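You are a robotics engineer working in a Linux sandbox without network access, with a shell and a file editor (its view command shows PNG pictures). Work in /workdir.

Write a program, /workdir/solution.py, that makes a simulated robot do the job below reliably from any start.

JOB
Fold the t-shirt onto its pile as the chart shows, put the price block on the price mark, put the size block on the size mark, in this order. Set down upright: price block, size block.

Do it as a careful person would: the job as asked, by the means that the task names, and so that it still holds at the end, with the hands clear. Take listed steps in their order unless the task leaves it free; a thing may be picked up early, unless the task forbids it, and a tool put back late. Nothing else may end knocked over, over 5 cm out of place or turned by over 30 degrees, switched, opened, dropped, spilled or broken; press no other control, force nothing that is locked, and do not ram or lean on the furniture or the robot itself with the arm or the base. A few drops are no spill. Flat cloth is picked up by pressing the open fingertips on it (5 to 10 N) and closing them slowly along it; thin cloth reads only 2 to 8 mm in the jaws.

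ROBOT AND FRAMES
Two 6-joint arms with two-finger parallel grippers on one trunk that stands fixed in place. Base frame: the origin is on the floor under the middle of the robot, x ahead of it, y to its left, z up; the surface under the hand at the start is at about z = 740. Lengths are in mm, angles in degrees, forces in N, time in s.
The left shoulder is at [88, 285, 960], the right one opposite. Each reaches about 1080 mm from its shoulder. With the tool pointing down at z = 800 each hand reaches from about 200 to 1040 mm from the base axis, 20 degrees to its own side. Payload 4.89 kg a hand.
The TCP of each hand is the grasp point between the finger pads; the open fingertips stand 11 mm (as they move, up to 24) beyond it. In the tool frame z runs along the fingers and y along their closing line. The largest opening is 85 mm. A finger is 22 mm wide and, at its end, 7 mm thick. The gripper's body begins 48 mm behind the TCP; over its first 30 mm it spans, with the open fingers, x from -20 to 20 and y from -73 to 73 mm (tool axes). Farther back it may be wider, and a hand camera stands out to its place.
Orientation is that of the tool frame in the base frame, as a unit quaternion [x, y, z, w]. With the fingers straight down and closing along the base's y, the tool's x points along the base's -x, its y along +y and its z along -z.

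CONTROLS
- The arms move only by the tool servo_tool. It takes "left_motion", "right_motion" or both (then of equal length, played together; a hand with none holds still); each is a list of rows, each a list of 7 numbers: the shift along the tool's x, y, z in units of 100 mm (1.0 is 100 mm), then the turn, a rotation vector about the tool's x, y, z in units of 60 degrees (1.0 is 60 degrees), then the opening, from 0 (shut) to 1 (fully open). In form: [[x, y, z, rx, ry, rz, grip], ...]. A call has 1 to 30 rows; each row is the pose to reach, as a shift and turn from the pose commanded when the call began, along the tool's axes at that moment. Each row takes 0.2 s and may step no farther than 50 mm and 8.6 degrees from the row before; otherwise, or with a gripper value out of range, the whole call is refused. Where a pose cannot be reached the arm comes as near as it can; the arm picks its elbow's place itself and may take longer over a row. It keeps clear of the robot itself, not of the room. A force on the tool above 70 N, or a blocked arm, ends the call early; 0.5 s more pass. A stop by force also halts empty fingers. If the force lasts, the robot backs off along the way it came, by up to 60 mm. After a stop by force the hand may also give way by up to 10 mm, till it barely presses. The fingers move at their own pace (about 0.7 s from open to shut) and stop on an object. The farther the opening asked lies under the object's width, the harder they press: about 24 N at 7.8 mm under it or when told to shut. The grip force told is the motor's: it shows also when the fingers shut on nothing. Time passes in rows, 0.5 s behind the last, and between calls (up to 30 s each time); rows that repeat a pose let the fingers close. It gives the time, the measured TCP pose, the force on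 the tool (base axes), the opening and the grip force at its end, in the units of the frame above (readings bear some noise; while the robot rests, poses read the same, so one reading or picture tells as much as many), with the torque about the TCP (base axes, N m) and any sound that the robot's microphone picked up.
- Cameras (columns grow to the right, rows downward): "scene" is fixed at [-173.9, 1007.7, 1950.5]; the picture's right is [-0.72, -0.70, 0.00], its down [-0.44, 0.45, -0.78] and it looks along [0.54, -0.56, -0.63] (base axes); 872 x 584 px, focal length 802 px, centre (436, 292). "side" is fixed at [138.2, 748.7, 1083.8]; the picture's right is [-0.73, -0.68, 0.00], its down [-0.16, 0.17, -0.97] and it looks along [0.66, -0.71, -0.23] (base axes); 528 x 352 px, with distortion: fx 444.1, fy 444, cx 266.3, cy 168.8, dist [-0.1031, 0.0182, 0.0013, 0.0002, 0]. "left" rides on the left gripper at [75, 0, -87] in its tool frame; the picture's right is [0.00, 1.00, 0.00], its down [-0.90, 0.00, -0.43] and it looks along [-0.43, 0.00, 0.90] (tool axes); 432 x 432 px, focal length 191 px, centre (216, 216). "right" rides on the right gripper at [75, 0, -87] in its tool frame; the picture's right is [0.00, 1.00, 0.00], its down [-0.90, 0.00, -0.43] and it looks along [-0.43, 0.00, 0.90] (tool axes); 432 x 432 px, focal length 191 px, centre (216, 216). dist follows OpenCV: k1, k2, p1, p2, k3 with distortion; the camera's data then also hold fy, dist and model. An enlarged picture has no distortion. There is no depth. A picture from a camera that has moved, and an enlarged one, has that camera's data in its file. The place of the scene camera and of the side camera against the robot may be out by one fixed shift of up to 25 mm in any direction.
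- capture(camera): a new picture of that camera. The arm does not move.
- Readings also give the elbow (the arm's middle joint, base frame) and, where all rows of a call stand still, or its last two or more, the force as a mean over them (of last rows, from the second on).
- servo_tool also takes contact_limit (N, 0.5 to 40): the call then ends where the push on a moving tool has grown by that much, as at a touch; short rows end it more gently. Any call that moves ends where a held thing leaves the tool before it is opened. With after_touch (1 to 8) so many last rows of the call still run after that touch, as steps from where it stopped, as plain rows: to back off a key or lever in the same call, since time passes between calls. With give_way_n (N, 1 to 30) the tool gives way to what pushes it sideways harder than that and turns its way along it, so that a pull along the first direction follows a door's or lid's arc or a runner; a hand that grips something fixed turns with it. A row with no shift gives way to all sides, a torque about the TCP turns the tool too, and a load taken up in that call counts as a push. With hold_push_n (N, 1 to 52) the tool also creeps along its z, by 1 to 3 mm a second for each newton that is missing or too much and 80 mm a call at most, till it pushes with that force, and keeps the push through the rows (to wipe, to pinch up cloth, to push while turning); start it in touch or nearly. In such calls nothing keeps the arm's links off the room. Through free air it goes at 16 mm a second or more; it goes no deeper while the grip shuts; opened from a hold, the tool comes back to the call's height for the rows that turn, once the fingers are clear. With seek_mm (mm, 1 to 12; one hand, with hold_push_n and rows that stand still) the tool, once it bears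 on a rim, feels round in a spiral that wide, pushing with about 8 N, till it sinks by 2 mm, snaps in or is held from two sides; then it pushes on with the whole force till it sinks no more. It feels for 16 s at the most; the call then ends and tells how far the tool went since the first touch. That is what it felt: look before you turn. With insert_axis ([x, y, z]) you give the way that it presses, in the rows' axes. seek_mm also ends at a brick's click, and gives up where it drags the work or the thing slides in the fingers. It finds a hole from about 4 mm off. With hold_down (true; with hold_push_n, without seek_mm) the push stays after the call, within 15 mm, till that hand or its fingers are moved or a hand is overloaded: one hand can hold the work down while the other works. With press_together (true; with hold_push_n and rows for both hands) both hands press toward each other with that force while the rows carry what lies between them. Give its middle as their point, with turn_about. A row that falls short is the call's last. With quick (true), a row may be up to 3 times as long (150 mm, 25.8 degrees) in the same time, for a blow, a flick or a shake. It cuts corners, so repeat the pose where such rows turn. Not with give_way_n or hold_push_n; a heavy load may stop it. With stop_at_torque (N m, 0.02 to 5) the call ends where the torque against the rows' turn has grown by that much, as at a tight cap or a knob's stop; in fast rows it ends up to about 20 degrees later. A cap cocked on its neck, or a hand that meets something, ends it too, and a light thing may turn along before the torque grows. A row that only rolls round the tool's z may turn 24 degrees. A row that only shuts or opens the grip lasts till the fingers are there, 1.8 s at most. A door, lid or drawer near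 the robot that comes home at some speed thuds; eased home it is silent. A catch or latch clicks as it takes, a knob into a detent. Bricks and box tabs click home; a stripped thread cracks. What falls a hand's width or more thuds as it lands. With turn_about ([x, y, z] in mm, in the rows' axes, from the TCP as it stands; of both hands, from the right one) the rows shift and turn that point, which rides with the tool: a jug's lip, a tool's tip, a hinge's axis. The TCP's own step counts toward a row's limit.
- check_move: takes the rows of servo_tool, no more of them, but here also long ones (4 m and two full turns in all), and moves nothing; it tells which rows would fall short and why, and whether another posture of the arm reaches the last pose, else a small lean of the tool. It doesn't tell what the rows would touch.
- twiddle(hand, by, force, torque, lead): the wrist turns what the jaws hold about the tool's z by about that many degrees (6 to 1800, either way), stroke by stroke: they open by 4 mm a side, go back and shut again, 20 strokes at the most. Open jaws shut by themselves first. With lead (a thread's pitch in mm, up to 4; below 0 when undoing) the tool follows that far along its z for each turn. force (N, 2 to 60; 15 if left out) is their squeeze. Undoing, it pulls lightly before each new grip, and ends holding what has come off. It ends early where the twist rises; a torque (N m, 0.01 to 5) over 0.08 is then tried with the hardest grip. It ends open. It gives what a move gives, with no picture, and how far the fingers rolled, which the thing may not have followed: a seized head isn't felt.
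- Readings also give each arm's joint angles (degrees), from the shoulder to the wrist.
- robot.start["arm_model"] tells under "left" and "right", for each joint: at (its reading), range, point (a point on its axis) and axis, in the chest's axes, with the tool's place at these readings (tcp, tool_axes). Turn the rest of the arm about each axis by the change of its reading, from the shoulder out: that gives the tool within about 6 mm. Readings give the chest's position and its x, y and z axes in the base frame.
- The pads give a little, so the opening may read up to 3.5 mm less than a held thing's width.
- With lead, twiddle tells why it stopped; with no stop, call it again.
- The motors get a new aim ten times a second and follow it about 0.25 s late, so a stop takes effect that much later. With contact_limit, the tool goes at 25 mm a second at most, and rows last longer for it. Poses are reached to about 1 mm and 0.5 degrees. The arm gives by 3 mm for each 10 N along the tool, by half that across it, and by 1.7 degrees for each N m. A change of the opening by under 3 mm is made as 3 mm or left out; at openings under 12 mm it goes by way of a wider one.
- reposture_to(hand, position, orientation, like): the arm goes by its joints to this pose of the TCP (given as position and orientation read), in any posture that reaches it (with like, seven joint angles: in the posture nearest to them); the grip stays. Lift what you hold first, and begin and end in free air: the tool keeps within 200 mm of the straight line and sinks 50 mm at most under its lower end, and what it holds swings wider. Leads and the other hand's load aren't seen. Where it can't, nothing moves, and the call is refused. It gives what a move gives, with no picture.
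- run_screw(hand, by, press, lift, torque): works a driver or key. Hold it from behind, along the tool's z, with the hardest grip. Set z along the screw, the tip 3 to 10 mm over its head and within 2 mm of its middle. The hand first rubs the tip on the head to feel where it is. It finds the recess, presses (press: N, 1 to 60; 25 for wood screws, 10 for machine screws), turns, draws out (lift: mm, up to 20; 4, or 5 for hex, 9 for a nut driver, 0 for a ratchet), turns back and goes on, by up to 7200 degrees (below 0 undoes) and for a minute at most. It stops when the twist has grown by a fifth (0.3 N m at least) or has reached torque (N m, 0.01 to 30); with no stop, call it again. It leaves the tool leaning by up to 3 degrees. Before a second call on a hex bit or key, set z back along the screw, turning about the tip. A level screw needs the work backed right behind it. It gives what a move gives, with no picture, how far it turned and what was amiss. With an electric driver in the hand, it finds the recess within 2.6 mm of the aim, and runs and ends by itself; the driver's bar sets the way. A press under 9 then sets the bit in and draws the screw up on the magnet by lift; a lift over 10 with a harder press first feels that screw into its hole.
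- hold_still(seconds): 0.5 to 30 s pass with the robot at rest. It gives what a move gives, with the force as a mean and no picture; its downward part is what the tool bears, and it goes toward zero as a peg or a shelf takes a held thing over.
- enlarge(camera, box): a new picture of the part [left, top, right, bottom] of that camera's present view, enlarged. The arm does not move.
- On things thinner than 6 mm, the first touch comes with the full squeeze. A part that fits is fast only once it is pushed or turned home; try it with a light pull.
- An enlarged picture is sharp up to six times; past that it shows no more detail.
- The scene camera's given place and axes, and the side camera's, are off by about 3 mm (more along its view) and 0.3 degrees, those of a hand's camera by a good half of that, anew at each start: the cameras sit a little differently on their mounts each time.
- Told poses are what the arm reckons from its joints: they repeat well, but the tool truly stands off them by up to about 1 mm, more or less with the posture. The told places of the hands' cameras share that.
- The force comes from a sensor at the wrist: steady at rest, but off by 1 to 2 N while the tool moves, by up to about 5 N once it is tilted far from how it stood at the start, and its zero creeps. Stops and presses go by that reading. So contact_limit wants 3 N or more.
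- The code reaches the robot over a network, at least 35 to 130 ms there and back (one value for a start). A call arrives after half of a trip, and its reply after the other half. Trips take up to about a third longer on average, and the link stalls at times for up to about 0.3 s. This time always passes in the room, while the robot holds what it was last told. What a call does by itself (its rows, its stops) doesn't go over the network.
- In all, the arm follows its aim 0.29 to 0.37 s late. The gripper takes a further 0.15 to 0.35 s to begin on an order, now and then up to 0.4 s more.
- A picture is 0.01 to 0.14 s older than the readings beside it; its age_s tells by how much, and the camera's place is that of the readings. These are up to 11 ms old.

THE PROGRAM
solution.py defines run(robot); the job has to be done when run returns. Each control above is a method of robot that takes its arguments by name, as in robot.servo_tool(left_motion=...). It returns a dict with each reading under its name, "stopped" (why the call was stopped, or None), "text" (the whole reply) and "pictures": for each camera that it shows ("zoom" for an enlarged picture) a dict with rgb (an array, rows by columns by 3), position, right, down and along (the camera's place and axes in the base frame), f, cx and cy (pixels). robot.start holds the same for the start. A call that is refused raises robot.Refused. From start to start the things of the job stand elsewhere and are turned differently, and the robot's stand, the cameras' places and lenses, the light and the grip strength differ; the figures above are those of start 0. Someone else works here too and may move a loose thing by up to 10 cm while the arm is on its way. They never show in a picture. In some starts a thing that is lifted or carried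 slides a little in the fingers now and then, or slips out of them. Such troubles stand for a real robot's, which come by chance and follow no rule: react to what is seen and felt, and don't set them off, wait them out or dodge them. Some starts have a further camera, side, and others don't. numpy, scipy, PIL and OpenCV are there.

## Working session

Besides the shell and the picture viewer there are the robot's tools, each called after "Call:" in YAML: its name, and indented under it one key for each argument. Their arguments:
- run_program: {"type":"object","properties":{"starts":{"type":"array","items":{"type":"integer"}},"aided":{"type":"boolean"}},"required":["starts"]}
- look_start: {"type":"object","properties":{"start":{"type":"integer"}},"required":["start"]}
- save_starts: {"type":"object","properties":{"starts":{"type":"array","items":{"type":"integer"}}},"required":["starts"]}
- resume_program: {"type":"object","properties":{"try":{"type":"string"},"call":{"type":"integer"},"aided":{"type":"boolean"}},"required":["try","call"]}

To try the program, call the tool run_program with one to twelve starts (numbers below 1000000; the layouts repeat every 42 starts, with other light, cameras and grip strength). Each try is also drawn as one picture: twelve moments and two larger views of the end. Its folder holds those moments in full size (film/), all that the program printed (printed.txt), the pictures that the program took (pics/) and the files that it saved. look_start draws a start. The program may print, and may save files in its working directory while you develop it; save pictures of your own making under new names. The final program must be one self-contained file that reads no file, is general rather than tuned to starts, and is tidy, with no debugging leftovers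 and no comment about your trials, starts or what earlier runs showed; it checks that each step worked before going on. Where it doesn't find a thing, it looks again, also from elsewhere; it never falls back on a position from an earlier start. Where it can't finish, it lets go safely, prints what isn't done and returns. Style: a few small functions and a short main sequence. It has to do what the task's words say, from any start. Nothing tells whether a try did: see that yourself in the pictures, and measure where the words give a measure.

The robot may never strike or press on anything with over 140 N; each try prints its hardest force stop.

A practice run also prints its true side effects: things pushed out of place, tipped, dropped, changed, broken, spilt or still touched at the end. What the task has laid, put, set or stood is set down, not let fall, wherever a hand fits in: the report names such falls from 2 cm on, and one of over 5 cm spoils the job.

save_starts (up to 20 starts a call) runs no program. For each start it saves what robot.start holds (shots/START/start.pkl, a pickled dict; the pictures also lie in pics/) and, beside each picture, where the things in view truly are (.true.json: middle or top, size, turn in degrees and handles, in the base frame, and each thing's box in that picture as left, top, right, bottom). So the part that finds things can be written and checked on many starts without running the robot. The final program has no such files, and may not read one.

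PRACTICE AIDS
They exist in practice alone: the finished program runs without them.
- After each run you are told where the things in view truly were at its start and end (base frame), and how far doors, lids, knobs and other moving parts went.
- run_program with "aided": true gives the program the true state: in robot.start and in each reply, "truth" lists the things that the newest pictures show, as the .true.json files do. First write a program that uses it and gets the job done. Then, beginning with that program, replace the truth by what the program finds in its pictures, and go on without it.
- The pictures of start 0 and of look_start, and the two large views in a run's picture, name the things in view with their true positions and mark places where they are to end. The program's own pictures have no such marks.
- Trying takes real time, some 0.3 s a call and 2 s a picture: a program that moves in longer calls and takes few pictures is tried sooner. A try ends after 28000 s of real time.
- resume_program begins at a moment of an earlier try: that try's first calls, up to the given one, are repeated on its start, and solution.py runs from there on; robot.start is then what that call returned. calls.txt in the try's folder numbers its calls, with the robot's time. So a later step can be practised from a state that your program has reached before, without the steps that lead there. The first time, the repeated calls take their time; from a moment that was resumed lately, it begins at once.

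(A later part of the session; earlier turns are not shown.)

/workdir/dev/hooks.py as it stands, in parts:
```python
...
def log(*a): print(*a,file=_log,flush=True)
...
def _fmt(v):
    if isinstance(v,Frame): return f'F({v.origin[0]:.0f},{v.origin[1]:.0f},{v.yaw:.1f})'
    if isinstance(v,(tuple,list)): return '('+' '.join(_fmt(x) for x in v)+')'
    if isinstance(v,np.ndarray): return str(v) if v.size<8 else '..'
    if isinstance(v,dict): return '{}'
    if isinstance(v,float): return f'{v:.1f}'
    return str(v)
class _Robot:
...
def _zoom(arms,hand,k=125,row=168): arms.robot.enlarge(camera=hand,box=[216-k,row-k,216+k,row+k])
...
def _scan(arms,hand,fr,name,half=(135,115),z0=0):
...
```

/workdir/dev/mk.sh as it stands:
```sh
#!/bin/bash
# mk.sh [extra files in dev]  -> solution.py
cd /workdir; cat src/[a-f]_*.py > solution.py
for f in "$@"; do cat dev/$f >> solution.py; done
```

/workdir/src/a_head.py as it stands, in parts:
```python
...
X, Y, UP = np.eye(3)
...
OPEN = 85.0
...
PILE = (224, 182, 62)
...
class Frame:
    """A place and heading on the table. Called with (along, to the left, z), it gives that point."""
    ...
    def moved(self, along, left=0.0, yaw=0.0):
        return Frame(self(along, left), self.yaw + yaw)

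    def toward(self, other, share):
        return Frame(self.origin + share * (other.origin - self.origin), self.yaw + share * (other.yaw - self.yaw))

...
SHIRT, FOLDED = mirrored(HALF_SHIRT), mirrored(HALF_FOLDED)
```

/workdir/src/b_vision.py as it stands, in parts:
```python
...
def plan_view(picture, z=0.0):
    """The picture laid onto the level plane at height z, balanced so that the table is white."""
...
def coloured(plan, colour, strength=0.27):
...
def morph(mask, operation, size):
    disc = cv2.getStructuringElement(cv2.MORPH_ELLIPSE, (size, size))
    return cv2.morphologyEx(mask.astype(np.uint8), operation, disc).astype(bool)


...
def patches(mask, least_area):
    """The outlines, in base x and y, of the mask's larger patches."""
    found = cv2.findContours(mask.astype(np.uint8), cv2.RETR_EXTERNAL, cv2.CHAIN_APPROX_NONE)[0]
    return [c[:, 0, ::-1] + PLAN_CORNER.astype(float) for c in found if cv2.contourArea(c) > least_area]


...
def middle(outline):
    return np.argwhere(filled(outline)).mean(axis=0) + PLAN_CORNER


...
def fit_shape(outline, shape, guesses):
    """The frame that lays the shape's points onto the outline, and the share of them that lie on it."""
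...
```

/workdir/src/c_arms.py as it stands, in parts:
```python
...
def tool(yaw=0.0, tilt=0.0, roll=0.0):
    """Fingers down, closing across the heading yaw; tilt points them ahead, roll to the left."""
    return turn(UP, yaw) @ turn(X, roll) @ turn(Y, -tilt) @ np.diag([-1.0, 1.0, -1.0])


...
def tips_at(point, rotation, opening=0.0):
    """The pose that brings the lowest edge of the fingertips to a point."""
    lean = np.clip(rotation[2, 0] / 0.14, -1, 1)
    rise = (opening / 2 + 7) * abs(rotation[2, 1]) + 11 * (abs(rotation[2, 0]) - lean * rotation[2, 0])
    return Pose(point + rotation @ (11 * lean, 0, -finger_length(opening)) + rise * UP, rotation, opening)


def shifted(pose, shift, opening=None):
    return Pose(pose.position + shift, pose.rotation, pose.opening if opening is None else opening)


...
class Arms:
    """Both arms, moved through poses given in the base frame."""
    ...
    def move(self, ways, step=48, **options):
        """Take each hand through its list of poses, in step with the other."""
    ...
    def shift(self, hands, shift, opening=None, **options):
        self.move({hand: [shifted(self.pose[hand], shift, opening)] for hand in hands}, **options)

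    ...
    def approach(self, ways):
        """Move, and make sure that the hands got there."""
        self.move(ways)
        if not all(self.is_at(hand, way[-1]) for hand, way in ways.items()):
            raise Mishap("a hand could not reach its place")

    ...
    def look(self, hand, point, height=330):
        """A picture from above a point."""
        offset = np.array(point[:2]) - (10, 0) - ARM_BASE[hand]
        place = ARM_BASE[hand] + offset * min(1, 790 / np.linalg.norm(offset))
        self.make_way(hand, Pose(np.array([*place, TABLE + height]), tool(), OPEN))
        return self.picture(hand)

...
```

View /workdir/dev/t.png

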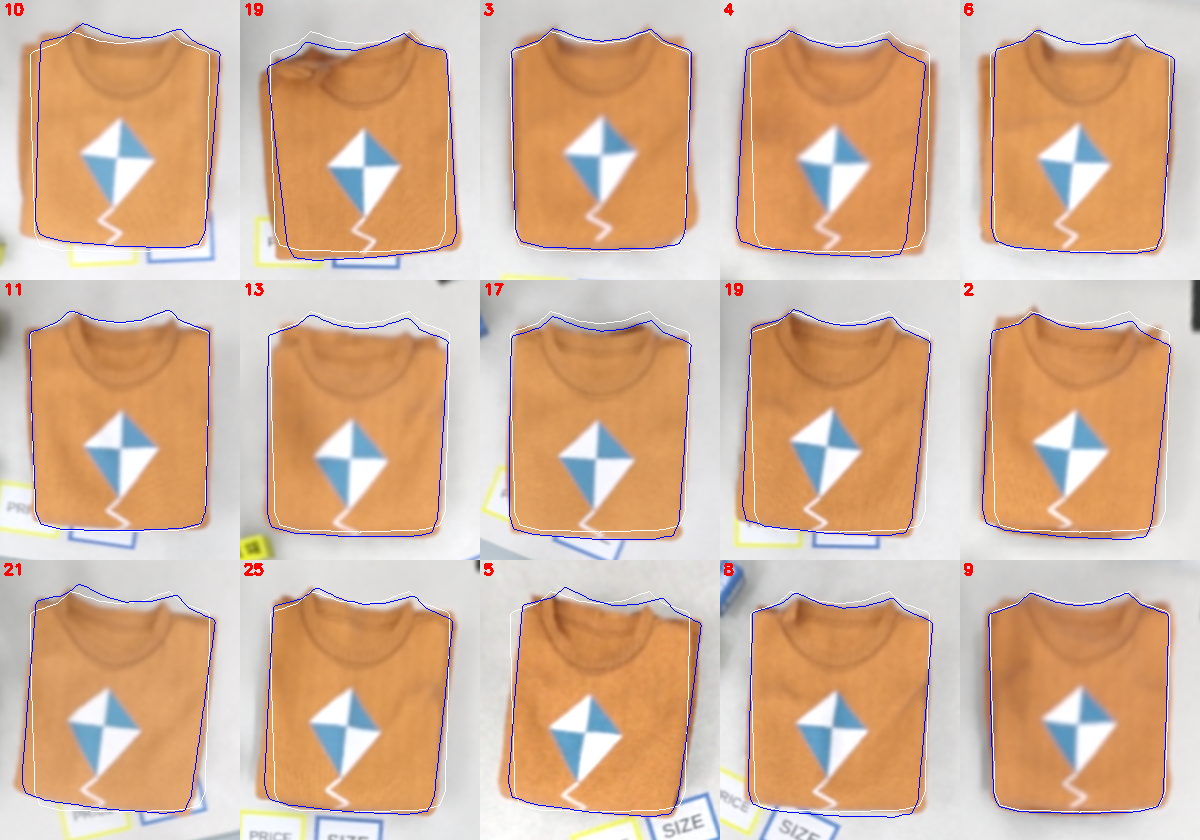

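```bash
cd /workdir; grep -n "lay_on_pile" runs/032_start5/log.txt | tail -2 | cut -c1-80; cat > dev/x8.py <<'E'
def _laid(picture,pile):
    mask=ndimage.binary_fill_holes(morph(coloured(plan_view(picture,82),"orange"),cv2.MORPH_CLOSE,9))
    o=min(patches(morph(mask,cv2.MORPH_OPEN,7),15000),key=lambda o:np.linalg.norm(middle(o)-pile.origin[:2]))
    return fit_shape(o,FOLDED,[pile])[0]
def run(robot):
    arms=Arms(_Robot(robot)); pile=Frame((806,144),-19)
    for push in(4,8):
        sh=_laid(arms.look('left',pile(60),360),pile); log('LAID',_fmt(sh),[(t['centre'],t['yaw']) for t in arms.robot.truth if t['name'].startswith('folded')]); _zoom(arms,'left',90,185)
        goal=pile if push==4 else pile.moved(0,8,3)
        pose=lambda f,z=0:tips_at(f(0,0,PILE[2]+14+z),tool(f.yaw,20),OPEN)
        arms.approach({'left':[pose(sh,47),pose(sh)]})
        arms.move({'left':[arms.pose['left']]*5},hold_push_n=push)
        off=arms.pose['left'].position-pose(sh).position
        arms.move({'left':[shifted(pose(sh.toward(goal,t)),off) for t in(.25,.5,.75,1,1)]})
        arms.shift(['left'],60*UP)
    sh=_laid(arms.look('left',pile(60),360),pile); log('LAID',_fmt(sh),[(t['centre'],t['yaw']) for t in arms.robot.truth if t['name'].startswith('folded')]); _zoom(arms,'left',90,185)
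    _scan(arms,'left',pile,'pile',z0=62)
E
dev/mk.sh hooks.py x8.py
```

```text
113:[82] carry<lay_on_pile t=160 | l [840 216 847] e[ 0.3 -0.3  2.1] F[-4.  -1.2
114:[83] lay_on_pile<turn_onto_pile t=163 | l [874 199 958] e[-0.5 -0.2  0.8] F[
```

```bash
cd /workdir; ls; ls dev src; wc -l src/*; cat dev/x8.py; cat dev/mk.sh
```

```text
dev
pics
runs
shots
solution.py
src
src_old1
start0
dev:
an1.py
col.py
d_cloth_foldgrip.txt
e1.py
e10.py
e11.py
e12.py
e2.py
e3.py
e4.py
e5.py
e6.py
e7.py
e8.py
e9.py
fake.py
fake2.py
hooks.py
k2.py
k3.py
k4.py
k5.py
k6.py
kin.py
layouts.py
lib.py
log.txt
mk.sh
ov0.png
ov18.png
ov9.png
overview.py
rect.py
s1.png
scan.py
sheet.png
sheet.py
sheet2.py
summ.sh
t.png
t1.py
top.py
tv.py
tv2.py
tv3.py
vis.py
x1.py
x2.py
x3.py
x4.py
x5.py
x6.py
x7.py
x8.py

src:
a_head.py
b_vision.py
c_arms.py
d_cloth.py
e_blocks.py
f_main.py
  107 src/a_head.py
  159 src/b_vision.py
  135 src/c_arms.py
  246 src/d_cloth.py
  115 src/e_blocks.py
   24 src/f_main.py
  786 total
def _laid(picture,pile):
    mask=ndimage.binary_fill_holes(morph(coloured(plan_view(picture,82),"orange"),cv2.MORPH_CLOSE,9))
    o=min(patches(morph(mask,cv2.MORPH_OPEN,7),15000),key=lambda o:np.linalg.norm(middle(o)-pile.origin[:2]))
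    return fit_shape(o,FOLDED,[pile])[0]
def run(robot):
    arms=Arms(_Robot(robot)); pile=Frame((806,144),-19)
    for push in(4,8):
        sh=_laid(arms.look('left',pile(60),360),pile); log('LAID',_fmt(sh),[(t['centre'],t['yaw']) for t in arms.robot.truth if t['name'].startswith('folded')]); _zoom(arms,'left',90,185)
        goal=pile if push==4 else pile.moved(0,8,3)
        pose=lambda f,z=0:tips_at(f(0,0,PILE[2]+14+z),tool(f.yaw,20),OPEN)
        arms.approach({'left':[pose(sh,47),pose(sh)]})
        arms.move({'left':[arms.pose['left']]*5},hold_push_n=push)
        off=arms.pose['left'].position-pose(sh).position
        arms.move({'left':[shifted(pose(sh.toward(goal,t)),off) for t in(.25,.5,.75,1,1)]})
        arms.shift(['left'],60*UP)
    sh=_laid(arms.look('left',pile(60),360),pile); log('LAID',_fmt(sh),[(t['centre'],t['yaw']) for t in arms.robot.truth if t['name'].startswith('folded')]); _zoom(arms,'left',90,185)
    _scan(arms,'left',pile,'pile',z0=62)
#!/bin/bash
# mk.sh [extra files in dev]  -> solution.py
cd /workdir; cat src/[a-f]_*.py > solution.py
for f in "$@"; do cat dev/$f >> solution.py; done
```

```bash
cd /workdir; cat src/a_head.py src/b_vision.py src/c_arms.py
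```

```text
"""Fold a t-shirt onto its pile as the chart shows, then set the price and size blocks on their marks.

Lengths are in mm, angles in degrees and forces in N. A height called z counts from the table top.
"""
from collections import namedtuple
from contextlib import contextmanager

import cv2
import numpy as np
from scipy import ndimage, optimize
from scipy.spatial.transform import Rotation

TABLE = 740.0
X, Y, UP = np.eye(3)
ARM_BASE = {"left": (60, 420), "right": (60, -420)}
PARKING = {"left": (560, 170, 1000), "right": (600, -520, 1000)}
OPEN = 85.0
TRIES = 6

# The flat shirt's left half as (distance from the hem, distance from the middle).
HALF_SHIRT = [(0, 0), (0, 164), (261, 167), (248, 204), (336, 259), (344, 252), (398, 160),
              (434, 68), (446, 53), (433, 20), (431, 0)]
# The same for a folded shirt, from its centre.
HALF_FOLDED = [(-112, 0), (-110, 60), (-105, 80), (-92, 85), (0, 88), (87, 90), (97, 62), (109, 49),
               (99, 22), (96, 0)]
PILE = (224, 182, 62)
HALF_WIDTH = 90
BLOCK = (55, 28, 34)
MARK = (62, 84)
COLOUR = {"price": "yellow", "size": "blue"}

# Plan views have one pixel a millimetre, with rows along x and columns along y.
PLAN_CORNER, PLAN_SIZE = np.array([480, -900]), (720, 1500)

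Pose = namedtuple("Pose", "position rotation opening")

# Where a side is pinched: the point of the edge, the edge's direction, how far in the inner pad
# stands, the tool's tilt, and the distance from the shirt's middle of the line that it swings round.
Hold = namedtuple("Hold", "edge yaw depth tilt crease")
LEFT, RIGHT = 1, -1
HOLDS = {LEFT: {"left": Hold((14, 167), 0, 28, 47, 89), "right": Hold((341, 261), -13, 30, 22, 104)},
         RIGHT: {"left": Hold((22, 167), 0, 28, 25, 88), "right": Hold((349, 248), -35, 28, 0, 102)}}
# Where the hands press to slide the shirt before each fold, as (along, to the left, tilt).
SPOTS = {LEFT: {"left": (50, 30, 35), "right": (310, -150, 20)},
         RIGHT: {"left": (34, 50, 35), "right": (330, -150, 20)},
         "hem": {"left": (40, -55, 30), "right": (400, -50, 5)}}


class Unfinished(Exception):
    """A step could not be done."""


class Mishap(Unfinished):
    """A move went wrong; the step may be tried again."""


# ---------------------------------------------------------------- geometry

def turn(axis, angle):
    return Rotation.from_rotvec(np.asarray(axis) * angle, degrees=True).as_matrix()


def wrapped(angle):
    return (angle + 180) % 360 - 180


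class Frame:
    """A place and heading on the table. Called with (along, to the left, z), it gives that point."""

    def __init__(self, origin, yaw=0.0):
        self.origin, self.yaw = np.array([origin[0], origin[1], TABLE]), float(yaw)
        self.axes = turn(UP, yaw)

    def __call__(self, along, left=0.0, z=0.0):
        return self.origin + self.axes @ (along, left, z)

    def moved(self, along, left=0.0, yaw=0.0):
        return Frame(self(along, left), self.yaw + yaw)

    def toward(self, other, share):
        return Frame(self.origin + share * (other.origin - self.origin), self.yaw + share * (other.yaw - self.yaw))

    def to_base(self, points):
        return np.asarray(points) @ self.axes[:2, :2].T + self.origin[:2]

    def to_local(self, points):
        return (np.asarray(points)[..., :2] - self.origin[:2]) @ self.axes[:2, :2]


def trace(corners, step=4):
    """Evenly spaced points along a line through the corners."""
    corners = np.array(corners, float)
    run = np.r_[0, np.cumsum(np.linalg.norm(np.diff(corners, axis=0), axis=1))]
    return np.column_stack([np.interp(np.arange(0, run[-1], step), run, c) for c in corners.T])


def rectangle(length, width, step=4):
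    return trace(np.array([(1, 1), (1, -1), (-1, -1), (-1, 1), (1, 1)]) * (length / 2, width / 2), step)


def mirrored(half):
    return trace(half + [(along, -left) for along, left in half[::-1]])


SHIRT, FOLDED = mirrored(HALF_SHIRT), mirrored(HALF_FOLDED)


# ---------------------------------------------------------------- reading pictures

def plan_view(picture, z=0.0):
    """The picture laid onto the level plane at height z, balanced so that the table is white."""
    rgb = cv2.GaussianBlur(picture["rgb"].astype(np.float32), (0, 0), 0.7) + 2
    lens = [[picture["f"], 0, picture["cx"] - 0.5], [0, picture["f"], picture["cy"] - 0.5], [0, 0, 1]]
    axes = np.array([picture["right"], picture["down"], picture["along"]])
    corner = np.array([*PLAN_CORNER, TABLE + z]) - picture["position"]
    plan = cv2.warpPerspective(rgb, lens @ axes @ np.column_stack([Y, X, corner]), PLAN_SIZE[::-1],
                               flags=cv2.INTER_LINEAR | cv2.WARP_INVERSE_MAP)
    sample = plan[::6, ::6].reshape(-1, 3)
    pale = sample[(np.ptp(sample, axis=1) < 0.3 * sample.mean(axis=1)) & (sample.min(axis=1) > 50)]
    return plan / (np.median(pale, axis=0) if len(pale) > 50 else 160)


def coloured(plan, colour, strength=0.27):
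    red, green, blue = np.moveaxis(plan, 2, 0)
    if colour == "orange":
        return (red - blue > strength * (red + blue)) & (green < 0.82 * red) & (red > 0.12)
    if colour == "yellow":
        return (green - blue > strength * (green + blue)) & (green > 0.88 * red) & (green > 0.15)
    return (blue - red > strength * (blue + red)) & (blue > 1.1 * green) & (blue > 0.2)


def morph(mask, operation, size):
    disc = cv2.getStructuringElement(cv2.MORPH_ELLIPSE, (size, size))
    return cv2.morphologyEx(mask.astype(np.uint8), operation, disc).astype(bool)


def bulk(mask):
    """The mask without its thin lines."""
    return morph(morph(mask, cv2.MORPH_CLOSE, 9), cv2.MORPH_OPEN, 15)


def patches(mask, least_area):
    """The outlines, in base x and y, of the mask's larger patches."""
    found = cv2.findContours(mask.astype(np.uint8), cv2.RETR_EXTERNAL, cv2.CHAIN_APPROX_NONE)[0]
    return [c[:, 0, ::-1] + PLAN_CORNER.astype(float) for c in found if cv2.contourArea(c) > least_area]


def filled(outline):
    corners = np.round(outline - PLAN_CORNER)[:, ::-1].astype(np.int32)
    return cv2.fillPoly(np.zeros(PLAN_SIZE, np.uint8), [corners], 1).astype(bool)


def middle(outline):
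    return np.argwhere(filled(outline)).mean(axis=0) + PLAN_CORNER


def sample(image, points):
    return ndimage.map_coordinates(image, (points - PLAN_CORNER).T, order=1, mode="nearest")


def cloth_outline(plan, near):
    """The outline of the orange patch nearest to a point, or None."""
    outlines = patches(morph(coloured(plan, "orange"), cv2.MORPH_OPEN, 7), 15000)
    return min(outlines, key=lambda o: np.linalg.norm(middle(o) - near[:2]), default=None)


def fit_shape(outline, shape, guesses):
    """The frame that lays the shape's points onto the outline, and the share of them that lie on it."""
    inside = filled(outline)
    distance = ndimage.distance_transform_edt(~inside) - ndimage.distance_transform_edt(inside)

    def misses(shift, frame):
        return sample(distance, frame.moved(*shift).to_base(shape))

    fits = []
    for frame in guesses:
        for scale in (20, 3):
            frame = frame.moved(*optimize.least_squares(misses, np.zeros(3), args=(frame,), loss="cauchy",
                                                        f_scale=scale, x_scale=(4, 4, 1)).x)
        fits.append((frame, np.mean(abs(misses((0, 0, 0), frame)) < 10)))
    return max(fits, key=lambda fit: fit[1])


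def table_edge(picture):
    """The x of the table's near edge: the colour step that runs right across the picture."""
    plan = plan_view(picture)[:260, ::5]
    usable = ndimage.binary_erosion((plan.min(axis=2) > 0.1) & ~coloured(plan, "orange"), np.ones((27, 1)))
    step = np.linalg.norm(ndimage.gaussian_filter1d(np.log(plan + 0.05), 3, axis=0, order=1), axis=2)
    return PLAN_CORNER[0] + int(np.argmax(np.percentile(step * usable, 85, axis=1)))


def find_shirt(picture, guess):
    """The frame at the middle of the hem, and the cloth's outline; None unless the right half lies flat."""
    outline = cloth_outline(plan_view(picture, 3), guess(220))
    if outline is None:
        return None
    yaws = guess.yaw + np.array([0, -20, 20, -40, 40])
    frame, share = fit_shape(outline, SHIRT[SHIRT[:, 1] < 60], [Frame(middle(outline), yaw).moved(-230) for yaw in yaws])
    return (frame, outline) if share > 0.7 else None


def find_band(picture, guess, z):
    """Cloth with folded sides: the frame at the middle of its near end, its length and its width; or None."""
    outline = cloth_outline(plan_view(picture, z), guess(110))
    if outline is None:
        return None
    frame = guess
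    for _ in range(3):
        along, left = frame.to_local(outline).T
        across = left - (left.min() + left.max()) / 2
        flank = (along > along.min() + 25) & (along < along.max() - 45)
        sides = [np.polyfit(along[flank & half], left[flank & half], 1) for half in (across > 0, across < 0)]
        start = np.median(along[(along < along.min() + 25) & (abs(across) < 70)])
        axis = np.mean(sides, axis=0)
        frame = frame.moved(start, np.polyval(axis, start), np.degrees(np.arctan(axis[0])))
    length = along.max() - start
    return frame, length, np.polyval(sides[0] - sides[1], length / 2)


def find_pile(picture):
    """The frame at the pile's centre, heading for its collars, or None."""
    mask = ndimage.binary_fill_holes(morph(coloured(plan_view(picture, PILE[2] - 10), "orange"), cv2.MORPH_CLOSE, 9))
    fits = [fit_shape(outline, FOLDED, [Frame(middle(outline), yaw) for yaw in (0, -25, 25)])
            for outline in patches(morph(mask, cv2.MORPH_OPEN, 15), 30000)]
    frame, share = max(fits, key=lambda fit: fit[1], default=(None, 0))
    return frame if share > 0.65 else None


def find_mark(picture, name):
    """The frame at the centre of a mark, of which a part may be hidden; or None."""
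    mask = coloured(plan_view(picture), COLOUR[name], 0.15)
    mask &= ~morph(bulk(mask), cv2.MORPH_DILATE, 7)
    border = np.pad(np.zeros(np.subtract(MARK, 10), np.float32), 5, constant_values=1)
    score = cv2.GaussianBlur(cv2.filter2D(mask.astype(np.float32), -1, border / border.sum()), (0, 0), 1.5)
    best = np.unravel_index(np.argmax(score), score.shape)
    return Frame(best + PLAN_CORNER) if score[best] > 0.2 else None


def find_block(picture, name, mark):
    """The block's frame, heading along its long side, or None.

    Its footprint is what its silhouettes at table height and at the height of its top have in common.
    """
    plan = plan_view(picture)
    mask = coloured(plan, COLOUR[name], 0.2)
    outer, inner = (filled(mark.to_base(rectangle(*np.add(MARK, grown)))) for grown in (8, -18))
    on_cloth = ndimage.binary_fill_holes(morph(coloured(plan, "orange"), cv2.MORPH_CLOSE, 9))
    mask &= (~outer | inner | bulk(mask)) & ~on_cloth
    camera = np.array(picture["position"])
    for outline in sorted(patches(morph(mask, cv2.MORPH_CLOSE, 17), 500), key=len, reverse=True):
        low = cv2.convexHull(outline.astype(np.float32))
        high = low + (camera[:2] - low) * BLOCK[2] / (camera[2] - TABLE)
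        area, shared = cv2.intersectConvexConvex(low, high.astype(np.float32))
        if area > 700:
            centre, size, yaw = cv2.minAreaRect(shared)
            if 44 < max(size) < 68 and 18 < min(size) < 42:
                return Frame(centre, yaw if size[0] > size[1] else yaw + 90)
    return None


def stands_at(picture, name, place):
    """Whether the block's top shows where it would if the block stood at that place."""
    top = morph(coloured(plan_view(picture, BLOCK[2]), COLOUR[name], 0.2), cv2.MORPH_CLOSE, 17)
    return top[filled(place.to_base(rectangle(BLOCK[0] - 6, BLOCK[1] - 6)))].mean() > 0.8


# ---------------------------------------------------------------- moving the arms

def tool(yaw=0.0, tilt=0.0, roll=0.0):
    """Fingers down, closing across the heading yaw; tilt points them ahead, roll to the left."""
    return turn(UP, yaw) @ turn(X, roll) @ turn(Y, -tilt) @ np.diag([-1.0, 1.0, -1.0])


def finger_length(opening):
    """How far the fingertips stand beyond the TCP."""
    return 11 + 57 * (np.sqrt(1 - (opening / 114 - 0.103) ** 2) - 0.766)


def tips_at(point, rotation, opening=0.0):
    """The pose that brings the lowest edge of the fingertips to a point."""
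    lean = np.clip(rotation[2, 0] / 0.14, -1, 1)
    rise = (opening / 2 + 7) * abs(rotation[2, 1]) + 11 * (abs(rotation[2, 0]) - lean * rotation[2, 0])
    return Pose(point + rotation @ (11 * lean, 0, -finger_length(opening)) + rise * UP, rotation, opening)


def shifted(pose, shift, opening=None):
    return Pose(pose.position + shift, pose.rotation, pose.opening if opening is None else opening)


def between(start, end, share):
    swing = Rotation.from_matrix(end.rotation @ start.rotation.T).as_rotvec(degrees=True)
    return Pose(start.position + share * (end.position - start.position), turn(swing, share) @ start.rotation,
                start.opening + share * (end.opening - start.opening))


def as_row(start, end):
    swing = Rotation.from_matrix(start.rotation.T @ end.rotation).as_rotvec(degrees=True)
    shift = start.rotation.T @ (end.position - start.position)
    return [float(v) for v in (*shift / 100, *swing / 60, np.clip(end.opening / OPEN, 0, 1))]


def row_count(start, end, step):
    row = np.array(as_row(start, end))
    return int(np.ceil(max(1, np.linalg.norm(row[:3]) * 100 / step, np.linalg.norm(row[3:6]) * 60 / 8.3)))


class Arms:
    """Both arms, moved through poses given in the base frame."""

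    def __init__(self, robot):
        self.robot, self.reading = robot, robot.start
        self.pose = {hand: self.measured(hand, OPEN) for hand in ARM_BASE}

    def measured(self, hand, opening):
        rotation = Rotation.from_quat(self.reading[hand + "_orientation"]).as_matrix()
        return Pose(np.array(self.reading[hand + "_position"], float), rotation, opening)

    def grip_width(self, hand):
        return self.reading[hand + "_grip_width"]

    def move(self, ways, step=48, **options):
        """Take each hand through its list of poses, in step with the other."""
        paths = {hand: [self.pose[hand]] for hand in ways}
        for poses in zip(*ways.values()):
            legs = {hand: (paths[hand][-1], pose) for hand, pose in zip(ways, poses)}
            count = max(row_count(*leg, step) for leg in legs.values())
            for hand, leg in legs.items():
                paths[hand] += [between(*leg, (row + 1) / count) for row in range(count)]
        for first in range(1, len(paths[hand]), 30):
            self.play({hand: path[first:first + 30] for hand, path in paths.items()}, options)

    def play(self, paths, options):
        rows = {hand + "_motion": [as_row(self.pose[hand], pose) for pose in path] for hand, path in paths.items()}
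        self.reading = self.robot.servo_tool(**rows, **options)
        stopped = self.reading["stopped"]
        for hand, path in paths.items():
            reached = self.measured(hand, path[-1].opening)
            fell_short = (np.linalg.norm(reached.position - path[-1].position) > 1.5
                          and np.linalg.norm(self.reading[hand + "_contact_force"]) < 4)
            self.pose[hand] = reached if stopped or fell_short or "hold_push_n" in options else path[-1]
        if stopped and "contact_limit" not in options:
            raise Mishap(stopped)

    def shift(self, hands, shift, opening=None, **options):
        self.move({hand: [shifted(self.pose[hand], shift, opening)] for hand in hands}, **options)

    def press(self, hands):
        self.move({hand: [self.pose[hand]] * 5 for hand in hands}, hold_push_n=8)

    def approach(self, ways):
        """Move, and make sure that the hands got there."""
        self.move(ways)
        if not all(self.is_at(hand, way[-1]) for hand, way in ways.items()):
            raise Mishap("a hand could not reach its place")

    def is_at(self, hand, pose):
        return np.linalg.norm(self.pose[hand].position - pose.position) < 6

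    def let_go(self):
        """Open the fingers a little where they are, and take the hands up."""
        loose = {hand: shifted(pose, 0, min(OPEN, self.grip_width(hand) + 22)) for hand, pose in self.pose.items()}
        self.move({hand: [pose] * 3 + [shifted(pose, 60 * UP)] for hand, pose in loose.items()})

    def make_way(self, hand, pose):
        """Take one hand to a pose and park the other, in whichever order the arms get past each other."""
        other = "right" if hand == "left" else "left"
        parked = Pose(np.array(PARKING[other], float), tool(), OPEN)
        for _ in range(2):
            if not self.is_at(other, parked):
                self.move({other: [shifted(self.pose[other], 50 * np.sign(ARM_BASE[other][1]) * Y), parked]})
            if not self.is_at(hand, pose):
                self.move({hand: [pose]})

    def look(self, hand, point, height=330):
        """A picture from above a point."""
        offset = np.array(point[:2]) - (10, 0) - ARM_BASE[hand]
        place = ARM_BASE[hand] + offset * min(1, 790 / np.linalg.norm(offset))
        self.make_way(hand, Pose(np.array([*place, TABLE + height]), tool(), OPEN))
        return self.picture(hand)

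    def picture(self, camera):
        return self.robot.capture(camera=camera)["pictures"][camera]

    def find(self, what, finder, hand, point, height=330):
        """What the finder makes of a look at the point, or else of looks from elsewhere."""
        for dx, dy, dz in ((0, 0, 0), (-50, 70, 30), (50, -70, 30), (-60, -130, 60), (0, 150, 60)):
            found = finder(self.look(hand, (point[0] + dx, point[1] + dy), height + dz))
            if found is not None:
                return found
        raise Unfinished(f"{what} is not to be seen")


@contextmanager
def recovering(arms):
    """After a mishap, let go and carry on; the caller looks at what came of it."""
    try:
        yield
    except Mishap:
        arms.let_go()
```

```bash
cd /workdir; cat src/d_cloth.py
```

```text
# ---------------------------------------------------------------- handling cloth

def slide(arms, frames, spots, thickness=3):
    """Press on the cloth and slide it through the frames: with two hands shut, or with one hand open."""
    def pose(hand, frame, z=0.0):
        along, left, tilt = spots[hand]
        point = frame(along, left, z)
        if len(spots) == 1:
            return tips_at(point, tool(frame.yaw + 180, tilt), OPEN)
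        dx, dy = point[:2] - ARM_BASE[hand]
        return tips_at(point, tool(np.degrees(np.arctan2(dy, dx)), tilt))

    arms.approach({hand: [pose(hand, frames[0], thickness + z) for z in (47, 0)] for hand in spots})
    arms.press(spots)
    offset = {hand: arms.pose[hand].position - pose(hand, frames[0]).position for hand in spots}
    arms.move({hand: [shifted(pose(hand, frame), offset[hand]) for frame in frames[1:]] for hand in spots}, step=20)
    arms.shift(spots, 60 * UP)


def sweep(start, goal):
    """Frames that take the shirt from start to goal, its right hem corner swinging wide of the pile."""
    corner, frames = np.array([0, -167, 0]), []
    bulge = 40 * abs(goal.yaw - start.yaw) / 75
    for share in np.linspace(0, 1, 9):
        place = start(*corner) * (1 - share) + goal(*corner) * share - bulge * np.sin(np.pi * share) * X
        frames.append(Frame(place, start.yaw + share * (goal.yaw - start.yaw)).moved(0, -corner[1]))
    return frames


def check_holding(arms, hands):
    if min(arms.grip_width(hand) for hand in hands) < 0.6:
        raise Mishap("the cloth is not in the fingers")


def pinch(arms, grips, opening):
    """Pinch up an edge: the inner pad stays on the cloth while the outer one scrapes in over the edge.

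    grips: hand -> (place of the inner pad, yaw, tilt, LEFT or RIGHT for the side on which the edge lies).
    """
    outward = {hand: side * turn(UP, yaw) @ Y for hand, (_, yaw, _, side) in grips.items()}
    arms.approach({hand: [tips_at(point + outward[hand] * opening / 2 + z * UP, tool(yaw, tilt, -3 * side), opening)
                          for z in (40, 2)] for hand, (point, yaw, tilt, side) in grips.items()})
    arms.press(grips)
    closing = ((0.15, 0.75), (0.4, 0.5), (0.7, 0), (1, 0), (1, 0), (1, 0))
    arms.move({hand: [shifted(arms.pose[hand], -outward[hand] * gone * opening / 2, left * opening)
                      for gone, left in closing] for hand in grips}, hold_push_n=8)
    arms.shift(grips, 9 * UP)
    check_holding(arms, grips)


def release(arms, ends):
    """Open the fingers and comb the pinched edge out flat. ends: hand -> (place, rotation, way to comb)."""
    strokes = ((0, 0), (4, 0), (10, 0), (12, 0), (20, 0), (30, 15), (30, 60))
    arms.move({hand: [tips_at(point + way * ahead + z * UP, rotation, 24) for ahead, z in strokes]
               for hand, (point, rotation, way) in ends.items()})


def side_reach(shirt, outline, side):
    """How far the cloth reaches to one side of the shirt's middle, where each hand works."""
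    along, left = shirt.to_local(outline).T
    return {hand: np.max(side * left[abs(along - at) < 30], initial=0) for hand, at in (("left", 50), ("right", 350))}


def unfolded(shirt, outline, side):
    """The hands at whose end this side is not folded in."""
    return [hand for hand, reach in side_reach(shirt, outline, side).items() if reach > HALF_WIDTH + 25]


def turn_side_over(arms, shirt, outline, side, edge):
    """Pinch a side at its hem and its sleeve, and lay it over like a page."""
    grips, arcs, ends = {}, {}, {}
    for hand in unfolded(shirt, outline, side):
        hold = HOLDS[side][hand]
        spot = np.add(hold.edge, (max(0, edge + 14 - shirt(hold.edge[0], side * hold.edge[1])[0]), 0))
        outward = (turn(UP, hold.yaw) @ Y)[:2]
        rim = shirt.to_local(outline) * (1, side) - spot
        ahead = rim[(abs(rim @ (outward[1], -outward[0])) < 8) & (abs(rim @ outward) < 60)] @ outward
        along, left = spot + (max(ahead, default=0) - hold.depth) * outward
        spare = HALF_WIDTH - side_reach(shirt, outline, -side)[hand]
        crease = hold.crease + (np.clip(spare, -8, 8) / 2 if abs(spare) < 25 else 0)
        grips[hand] = shirt(along, side * left), shirt.yaw + side * hold.yaw, hold.tilt, side
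        arcs[hand] = []
        for share in np.linspace(0, 1, 17)[1:]:
            yaw = shirt.yaw + side * hold.yaw * (1 - 2 * share)
            point = shirt(along, side * (crease + (left - crease) * np.cos(share * np.pi)),
                          6 + 6 * share + 0.8 * (left - crease) * np.sin(share * np.pi))
            arcs[hand].append(tips_at(point, tool(yaw, hold.tilt)))
        ends[hand] = point, tool(yaw, hold.tilt), -side * turn(UP, yaw) @ Y
    pinch(arms, grips, 38)
    arms.move(arcs)
    release(arms, ends)


def see_shirt(arms, guess):
    return arms.find("the t-shirt", lambda picture: find_shirt(picture, guess), "right", guess(220))


def see_fold(arms, shirt):
    """The shirt and its outline after a fold; where its shape no longer tells, its frame stays as it was."""
    def finder(picture):
        outline = cloth_outline(plan_view(picture, 3), shirt(220))
        return None if outline is None else find_shirt(picture, shirt) or (shirt, outline)

    return arms.find("the t-shirt", finder, "right", shirt(220))


def see_band(arms, guess, length, z):
    return arms.find("the t-shirt", lambda picture: find_band(picture, guess, z), "right", guess(length / 2))


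def lies_at(frame, goal):
    return np.linalg.norm(frame.origin - goal.origin) < 15 and abs(frame.yaw - goal.yaw) < 5


def fold_side(arms, shirt, outline, side, goal, edge):
    """Slide the shirt to the goal, where both hands reach that side, and fold it in."""
    for _ in range(TRIES):
        if len(unfolded(shirt, outline, side)) == 2 and not lies_at(shirt, goal):
            with recovering(arms):
                slide(arms, sweep(shirt, goal), SPOTS[side])
            shirt, outline = see_shirt(arms, goal)
        else:
            with recovering(arms):
                turn_side_over(arms, shirt, outline, side, edge)
            shirt, outline = see_fold(arms, shirt)
        if not unfolded(shirt, outline, side):
            return shirt, outline
    raise Unfinished("a side would not fold in")


def collar_end(picture, band):
    """How far along the band its collar lies, or None."""
    outlines = patches(morph(coloured(plan_view(picture, 4), "orange"), cv2.MORPH_OPEN, 7), 3000)
    along, left = band.to_local(np.vstack(outlines or [np.zeros((1, 2))])).T
    return max(along[(abs(left) < 70) & (along > 0)], default=None)


HEM = dict(spots={"left": (-70, 35), "right": (66, 5)}, depth=26, short=43, z=25, roll=-15)


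def turn_hem_over(arms, band, length):
    """Bring the hem up to the shoulders, which the lifted hem first draws within the left hand's reach."""
    spots, depth, short, z_end, roll_end = HEM.values()

    def carry(way, rolls):
        arms.move({hand: [tips_at(band(along, left, z), tool(band.yaw + 90, tilt, roll))
                          for (along, z), roll in zip(way, rolls)] for hand, (left, tilt) in spots.items()})

    pinch(arms, {hand: (band(depth, left), band.yaw + 90, tilt, LEFT) for hand, (left, tilt) in spots.items()}, 38)
    collar = band.origin[1] + 375
    top, apex = collar - 290, collar - (length + short) / 2
    carry([(depth + (top - depth) * t, 6 + 224 * np.sin(t * np.pi / 2)) for t in np.linspace(0, 1, 9)[1:]], [0] * 8)
    carry([(top + (apex - top) * t, 230 - 70 * t * t) for t in np.linspace(0, 1, 6)[1:]], [0] * 5)
    seen = collar_end(arms.picture("right"), band)
    end = (seen if seen is not None and abs(seen - collar) < 70 else collar) - short - depth
    shares = np.linspace(0, 1, 11)[1:]
    carry([(apex + (end - apex) * np.sin(t * np.pi / 2), z_end + (160 - z_end) * np.cos(t * np.pi / 2) * (1 - 0.3 * t))
           for t in shares], roll_end * shares)
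    release(arms, {hand: (band(end, left, z_end), tool(band.yaw + 90, tilt, roll_end), band.axes @ X)
                   for hand, (left, tilt) in spots.items()})


def fold_hem(arms, band, goal):
    """Slide the band to the goal, where both hands reach its hem, and fold it in half."""
    band, length, _ = see_band(arms, band, 440, 6)
    for _ in range(TRIES):
        with recovering(arms):
            if lies_at(band, goal):
                turn_hem_over(arms, band, length)
            else:
                slide(arms, [band, goal], SPOTS["hem"])
        band, length, _ = see_band(arms, goal, 440, 6)
        if length < PILE[0] + 45:
            return band
    raise Unfinished("the hem would not fold up")


LAY = dict(corners={"left": (70, 28), "right": (-70, -10)}, overhang=50, rolls=(61, 50, 45), land=-50, wrap=28, z=28)


def turn_to_edge(arms, parcel, goal):
    """Turn the folded shirt clear of the table's edge, and draw its open end out over that."""
    centre, turned = parcel.moved(100), goal.moved(10)
    frames = [centre.toward(turned, share).moved(-100) for share in np.linspace(0, 1, 7)]
    slide(arms, frames + [goal], {"right": (100, 0, 0)}, 12)


def lay_on_pile(arms, parcel, length, edge, pile):
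    """Scoop the folded shirt up by its overhanging corners, and lay it face up, fold first, on the pile."""
    corners, _, (roll0, roll1, roll2), land, wrap, z_end = LAY.values()

    def pose(hand, frame, z, roll, opening=0.0):
        left, tilt = corners[hand]
        rotation = tool(frame.yaw - 90, tilt, roll)
        return Pose(frame(0, left, z) + rotation @ (0, opening / 2, -finger_length(opening)), rotation, opening)

    def ways(steps):
        return {hand: [pose(hand, *step) for step in steps] for hand in corners}

    def carry(steps, **options):
        arms.move(ways(steps), **options)
        check_holding(arms, corners)

    hang = parcel.origin[0] - edge + 9
    start, fold = Frame(parcel(hang)), pile.moved(-PILE[0] / 2)
    scoop = ((-65, 120, roll1), (-55, -40, roll0 - 5), (-20, -38, roll0), (0, -20, roll0))
    arms.approach(ways([(start.moved(ahead), z, roll, OPEN) for ahead, z, roll in scoop]))
    arms.move(ways([(start, 7, roll0, OPEN)]), step=12)
    carry([(start, 7, roll0, opening) for opening in (70, 55, 40, 30, 20, 10, 0, 0, 0, 0)])
    high, lifted = PILE[2] + hang + 25, start.moved(hang - 60)
    shares = np.linspace(0, 1, 11)[1:]
    carry([(start.toward(lifted, t * t), 7 + (hang + 13) * t, roll0 + (roll1 - roll0) * t) for t in shares])
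    carry([(lifted.toward(fold.moved(land), t), min(high, hang + 20 + 400 * t), roll1) for t in (*shares, 1, 1)], step=25)
    end = hang - 14 - wrap
    carry([(fold.moved(land + (end - land) * np.sin(t * np.pi / 2)),
            PILE[2] + z_end + (hang - z_end - 35) * np.cos(t * np.pi / 2), roll1 + (roll2 - roll1) * t)
           for t in np.linspace(0, 1, 15)])
    away = ((0, 0, 20), (0, 0, 40), (0, 0, 60), (0, 0, OPEN), (0, 0, OPEN), (0, 0, OPEN), (12, 6, OPEN), (20, 30, OPEN),
            (0, 90, OPEN))
    arms.move(ways([(fold.moved(end + ahead), PILE[2] + z_end + z, roll2, opening) for ahead, z, opening in away]))


def turn_onto_pile(arms, parcel, pile, edge, goal_y):
    """Turn the folded shirt over onto the pile; gives the pile's frame."""
    parcel, length, _ = see_band(arms, parcel, PILE[0], 14)
    goal = Frame((edge + length - LAY["overhang"], goal_y), -180)
    for _ in range(TRIES):
        with recovering(arms):
            if lies_at(parcel, goal):
                pile = arms.find("the pile", find_pile, "left", pile(40))
                lay_on_pile(arms, parcel, length, edge, pile)
                return pile
            turn_to_edge(arms, parcel, goal)
        parcel = see_band(arms, goal, PILE[0], 14)[0]
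    raise Unfinished("the folded shirt could not be picked up")


def fold_shirt(arms, edge, pile):
    clear_y = pile.to_base(FOLDED)[:, 1].min() - 5
    shirt, outline = see_shirt(arms, Frame((edge + 30, -300)))
    shirt, outline = fold_side(arms, shirt, outline, LEFT, Frame((min(edge + 3, 607), min(-400, clear_y - 315))), edge)
    shirt, outline = fold_side(arms, shirt, outline, RIGHT, Frame((edge + 185, min(-130, clear_y - 70)), -75), edge)
    parcel = fold_hem(arms, shirt, Frame((edge + 105, min(-70, clear_y - 60)), -90))
    return turn_onto_pile(arms, parcel, pile, edge, min(-150, clear_y - 145))
```

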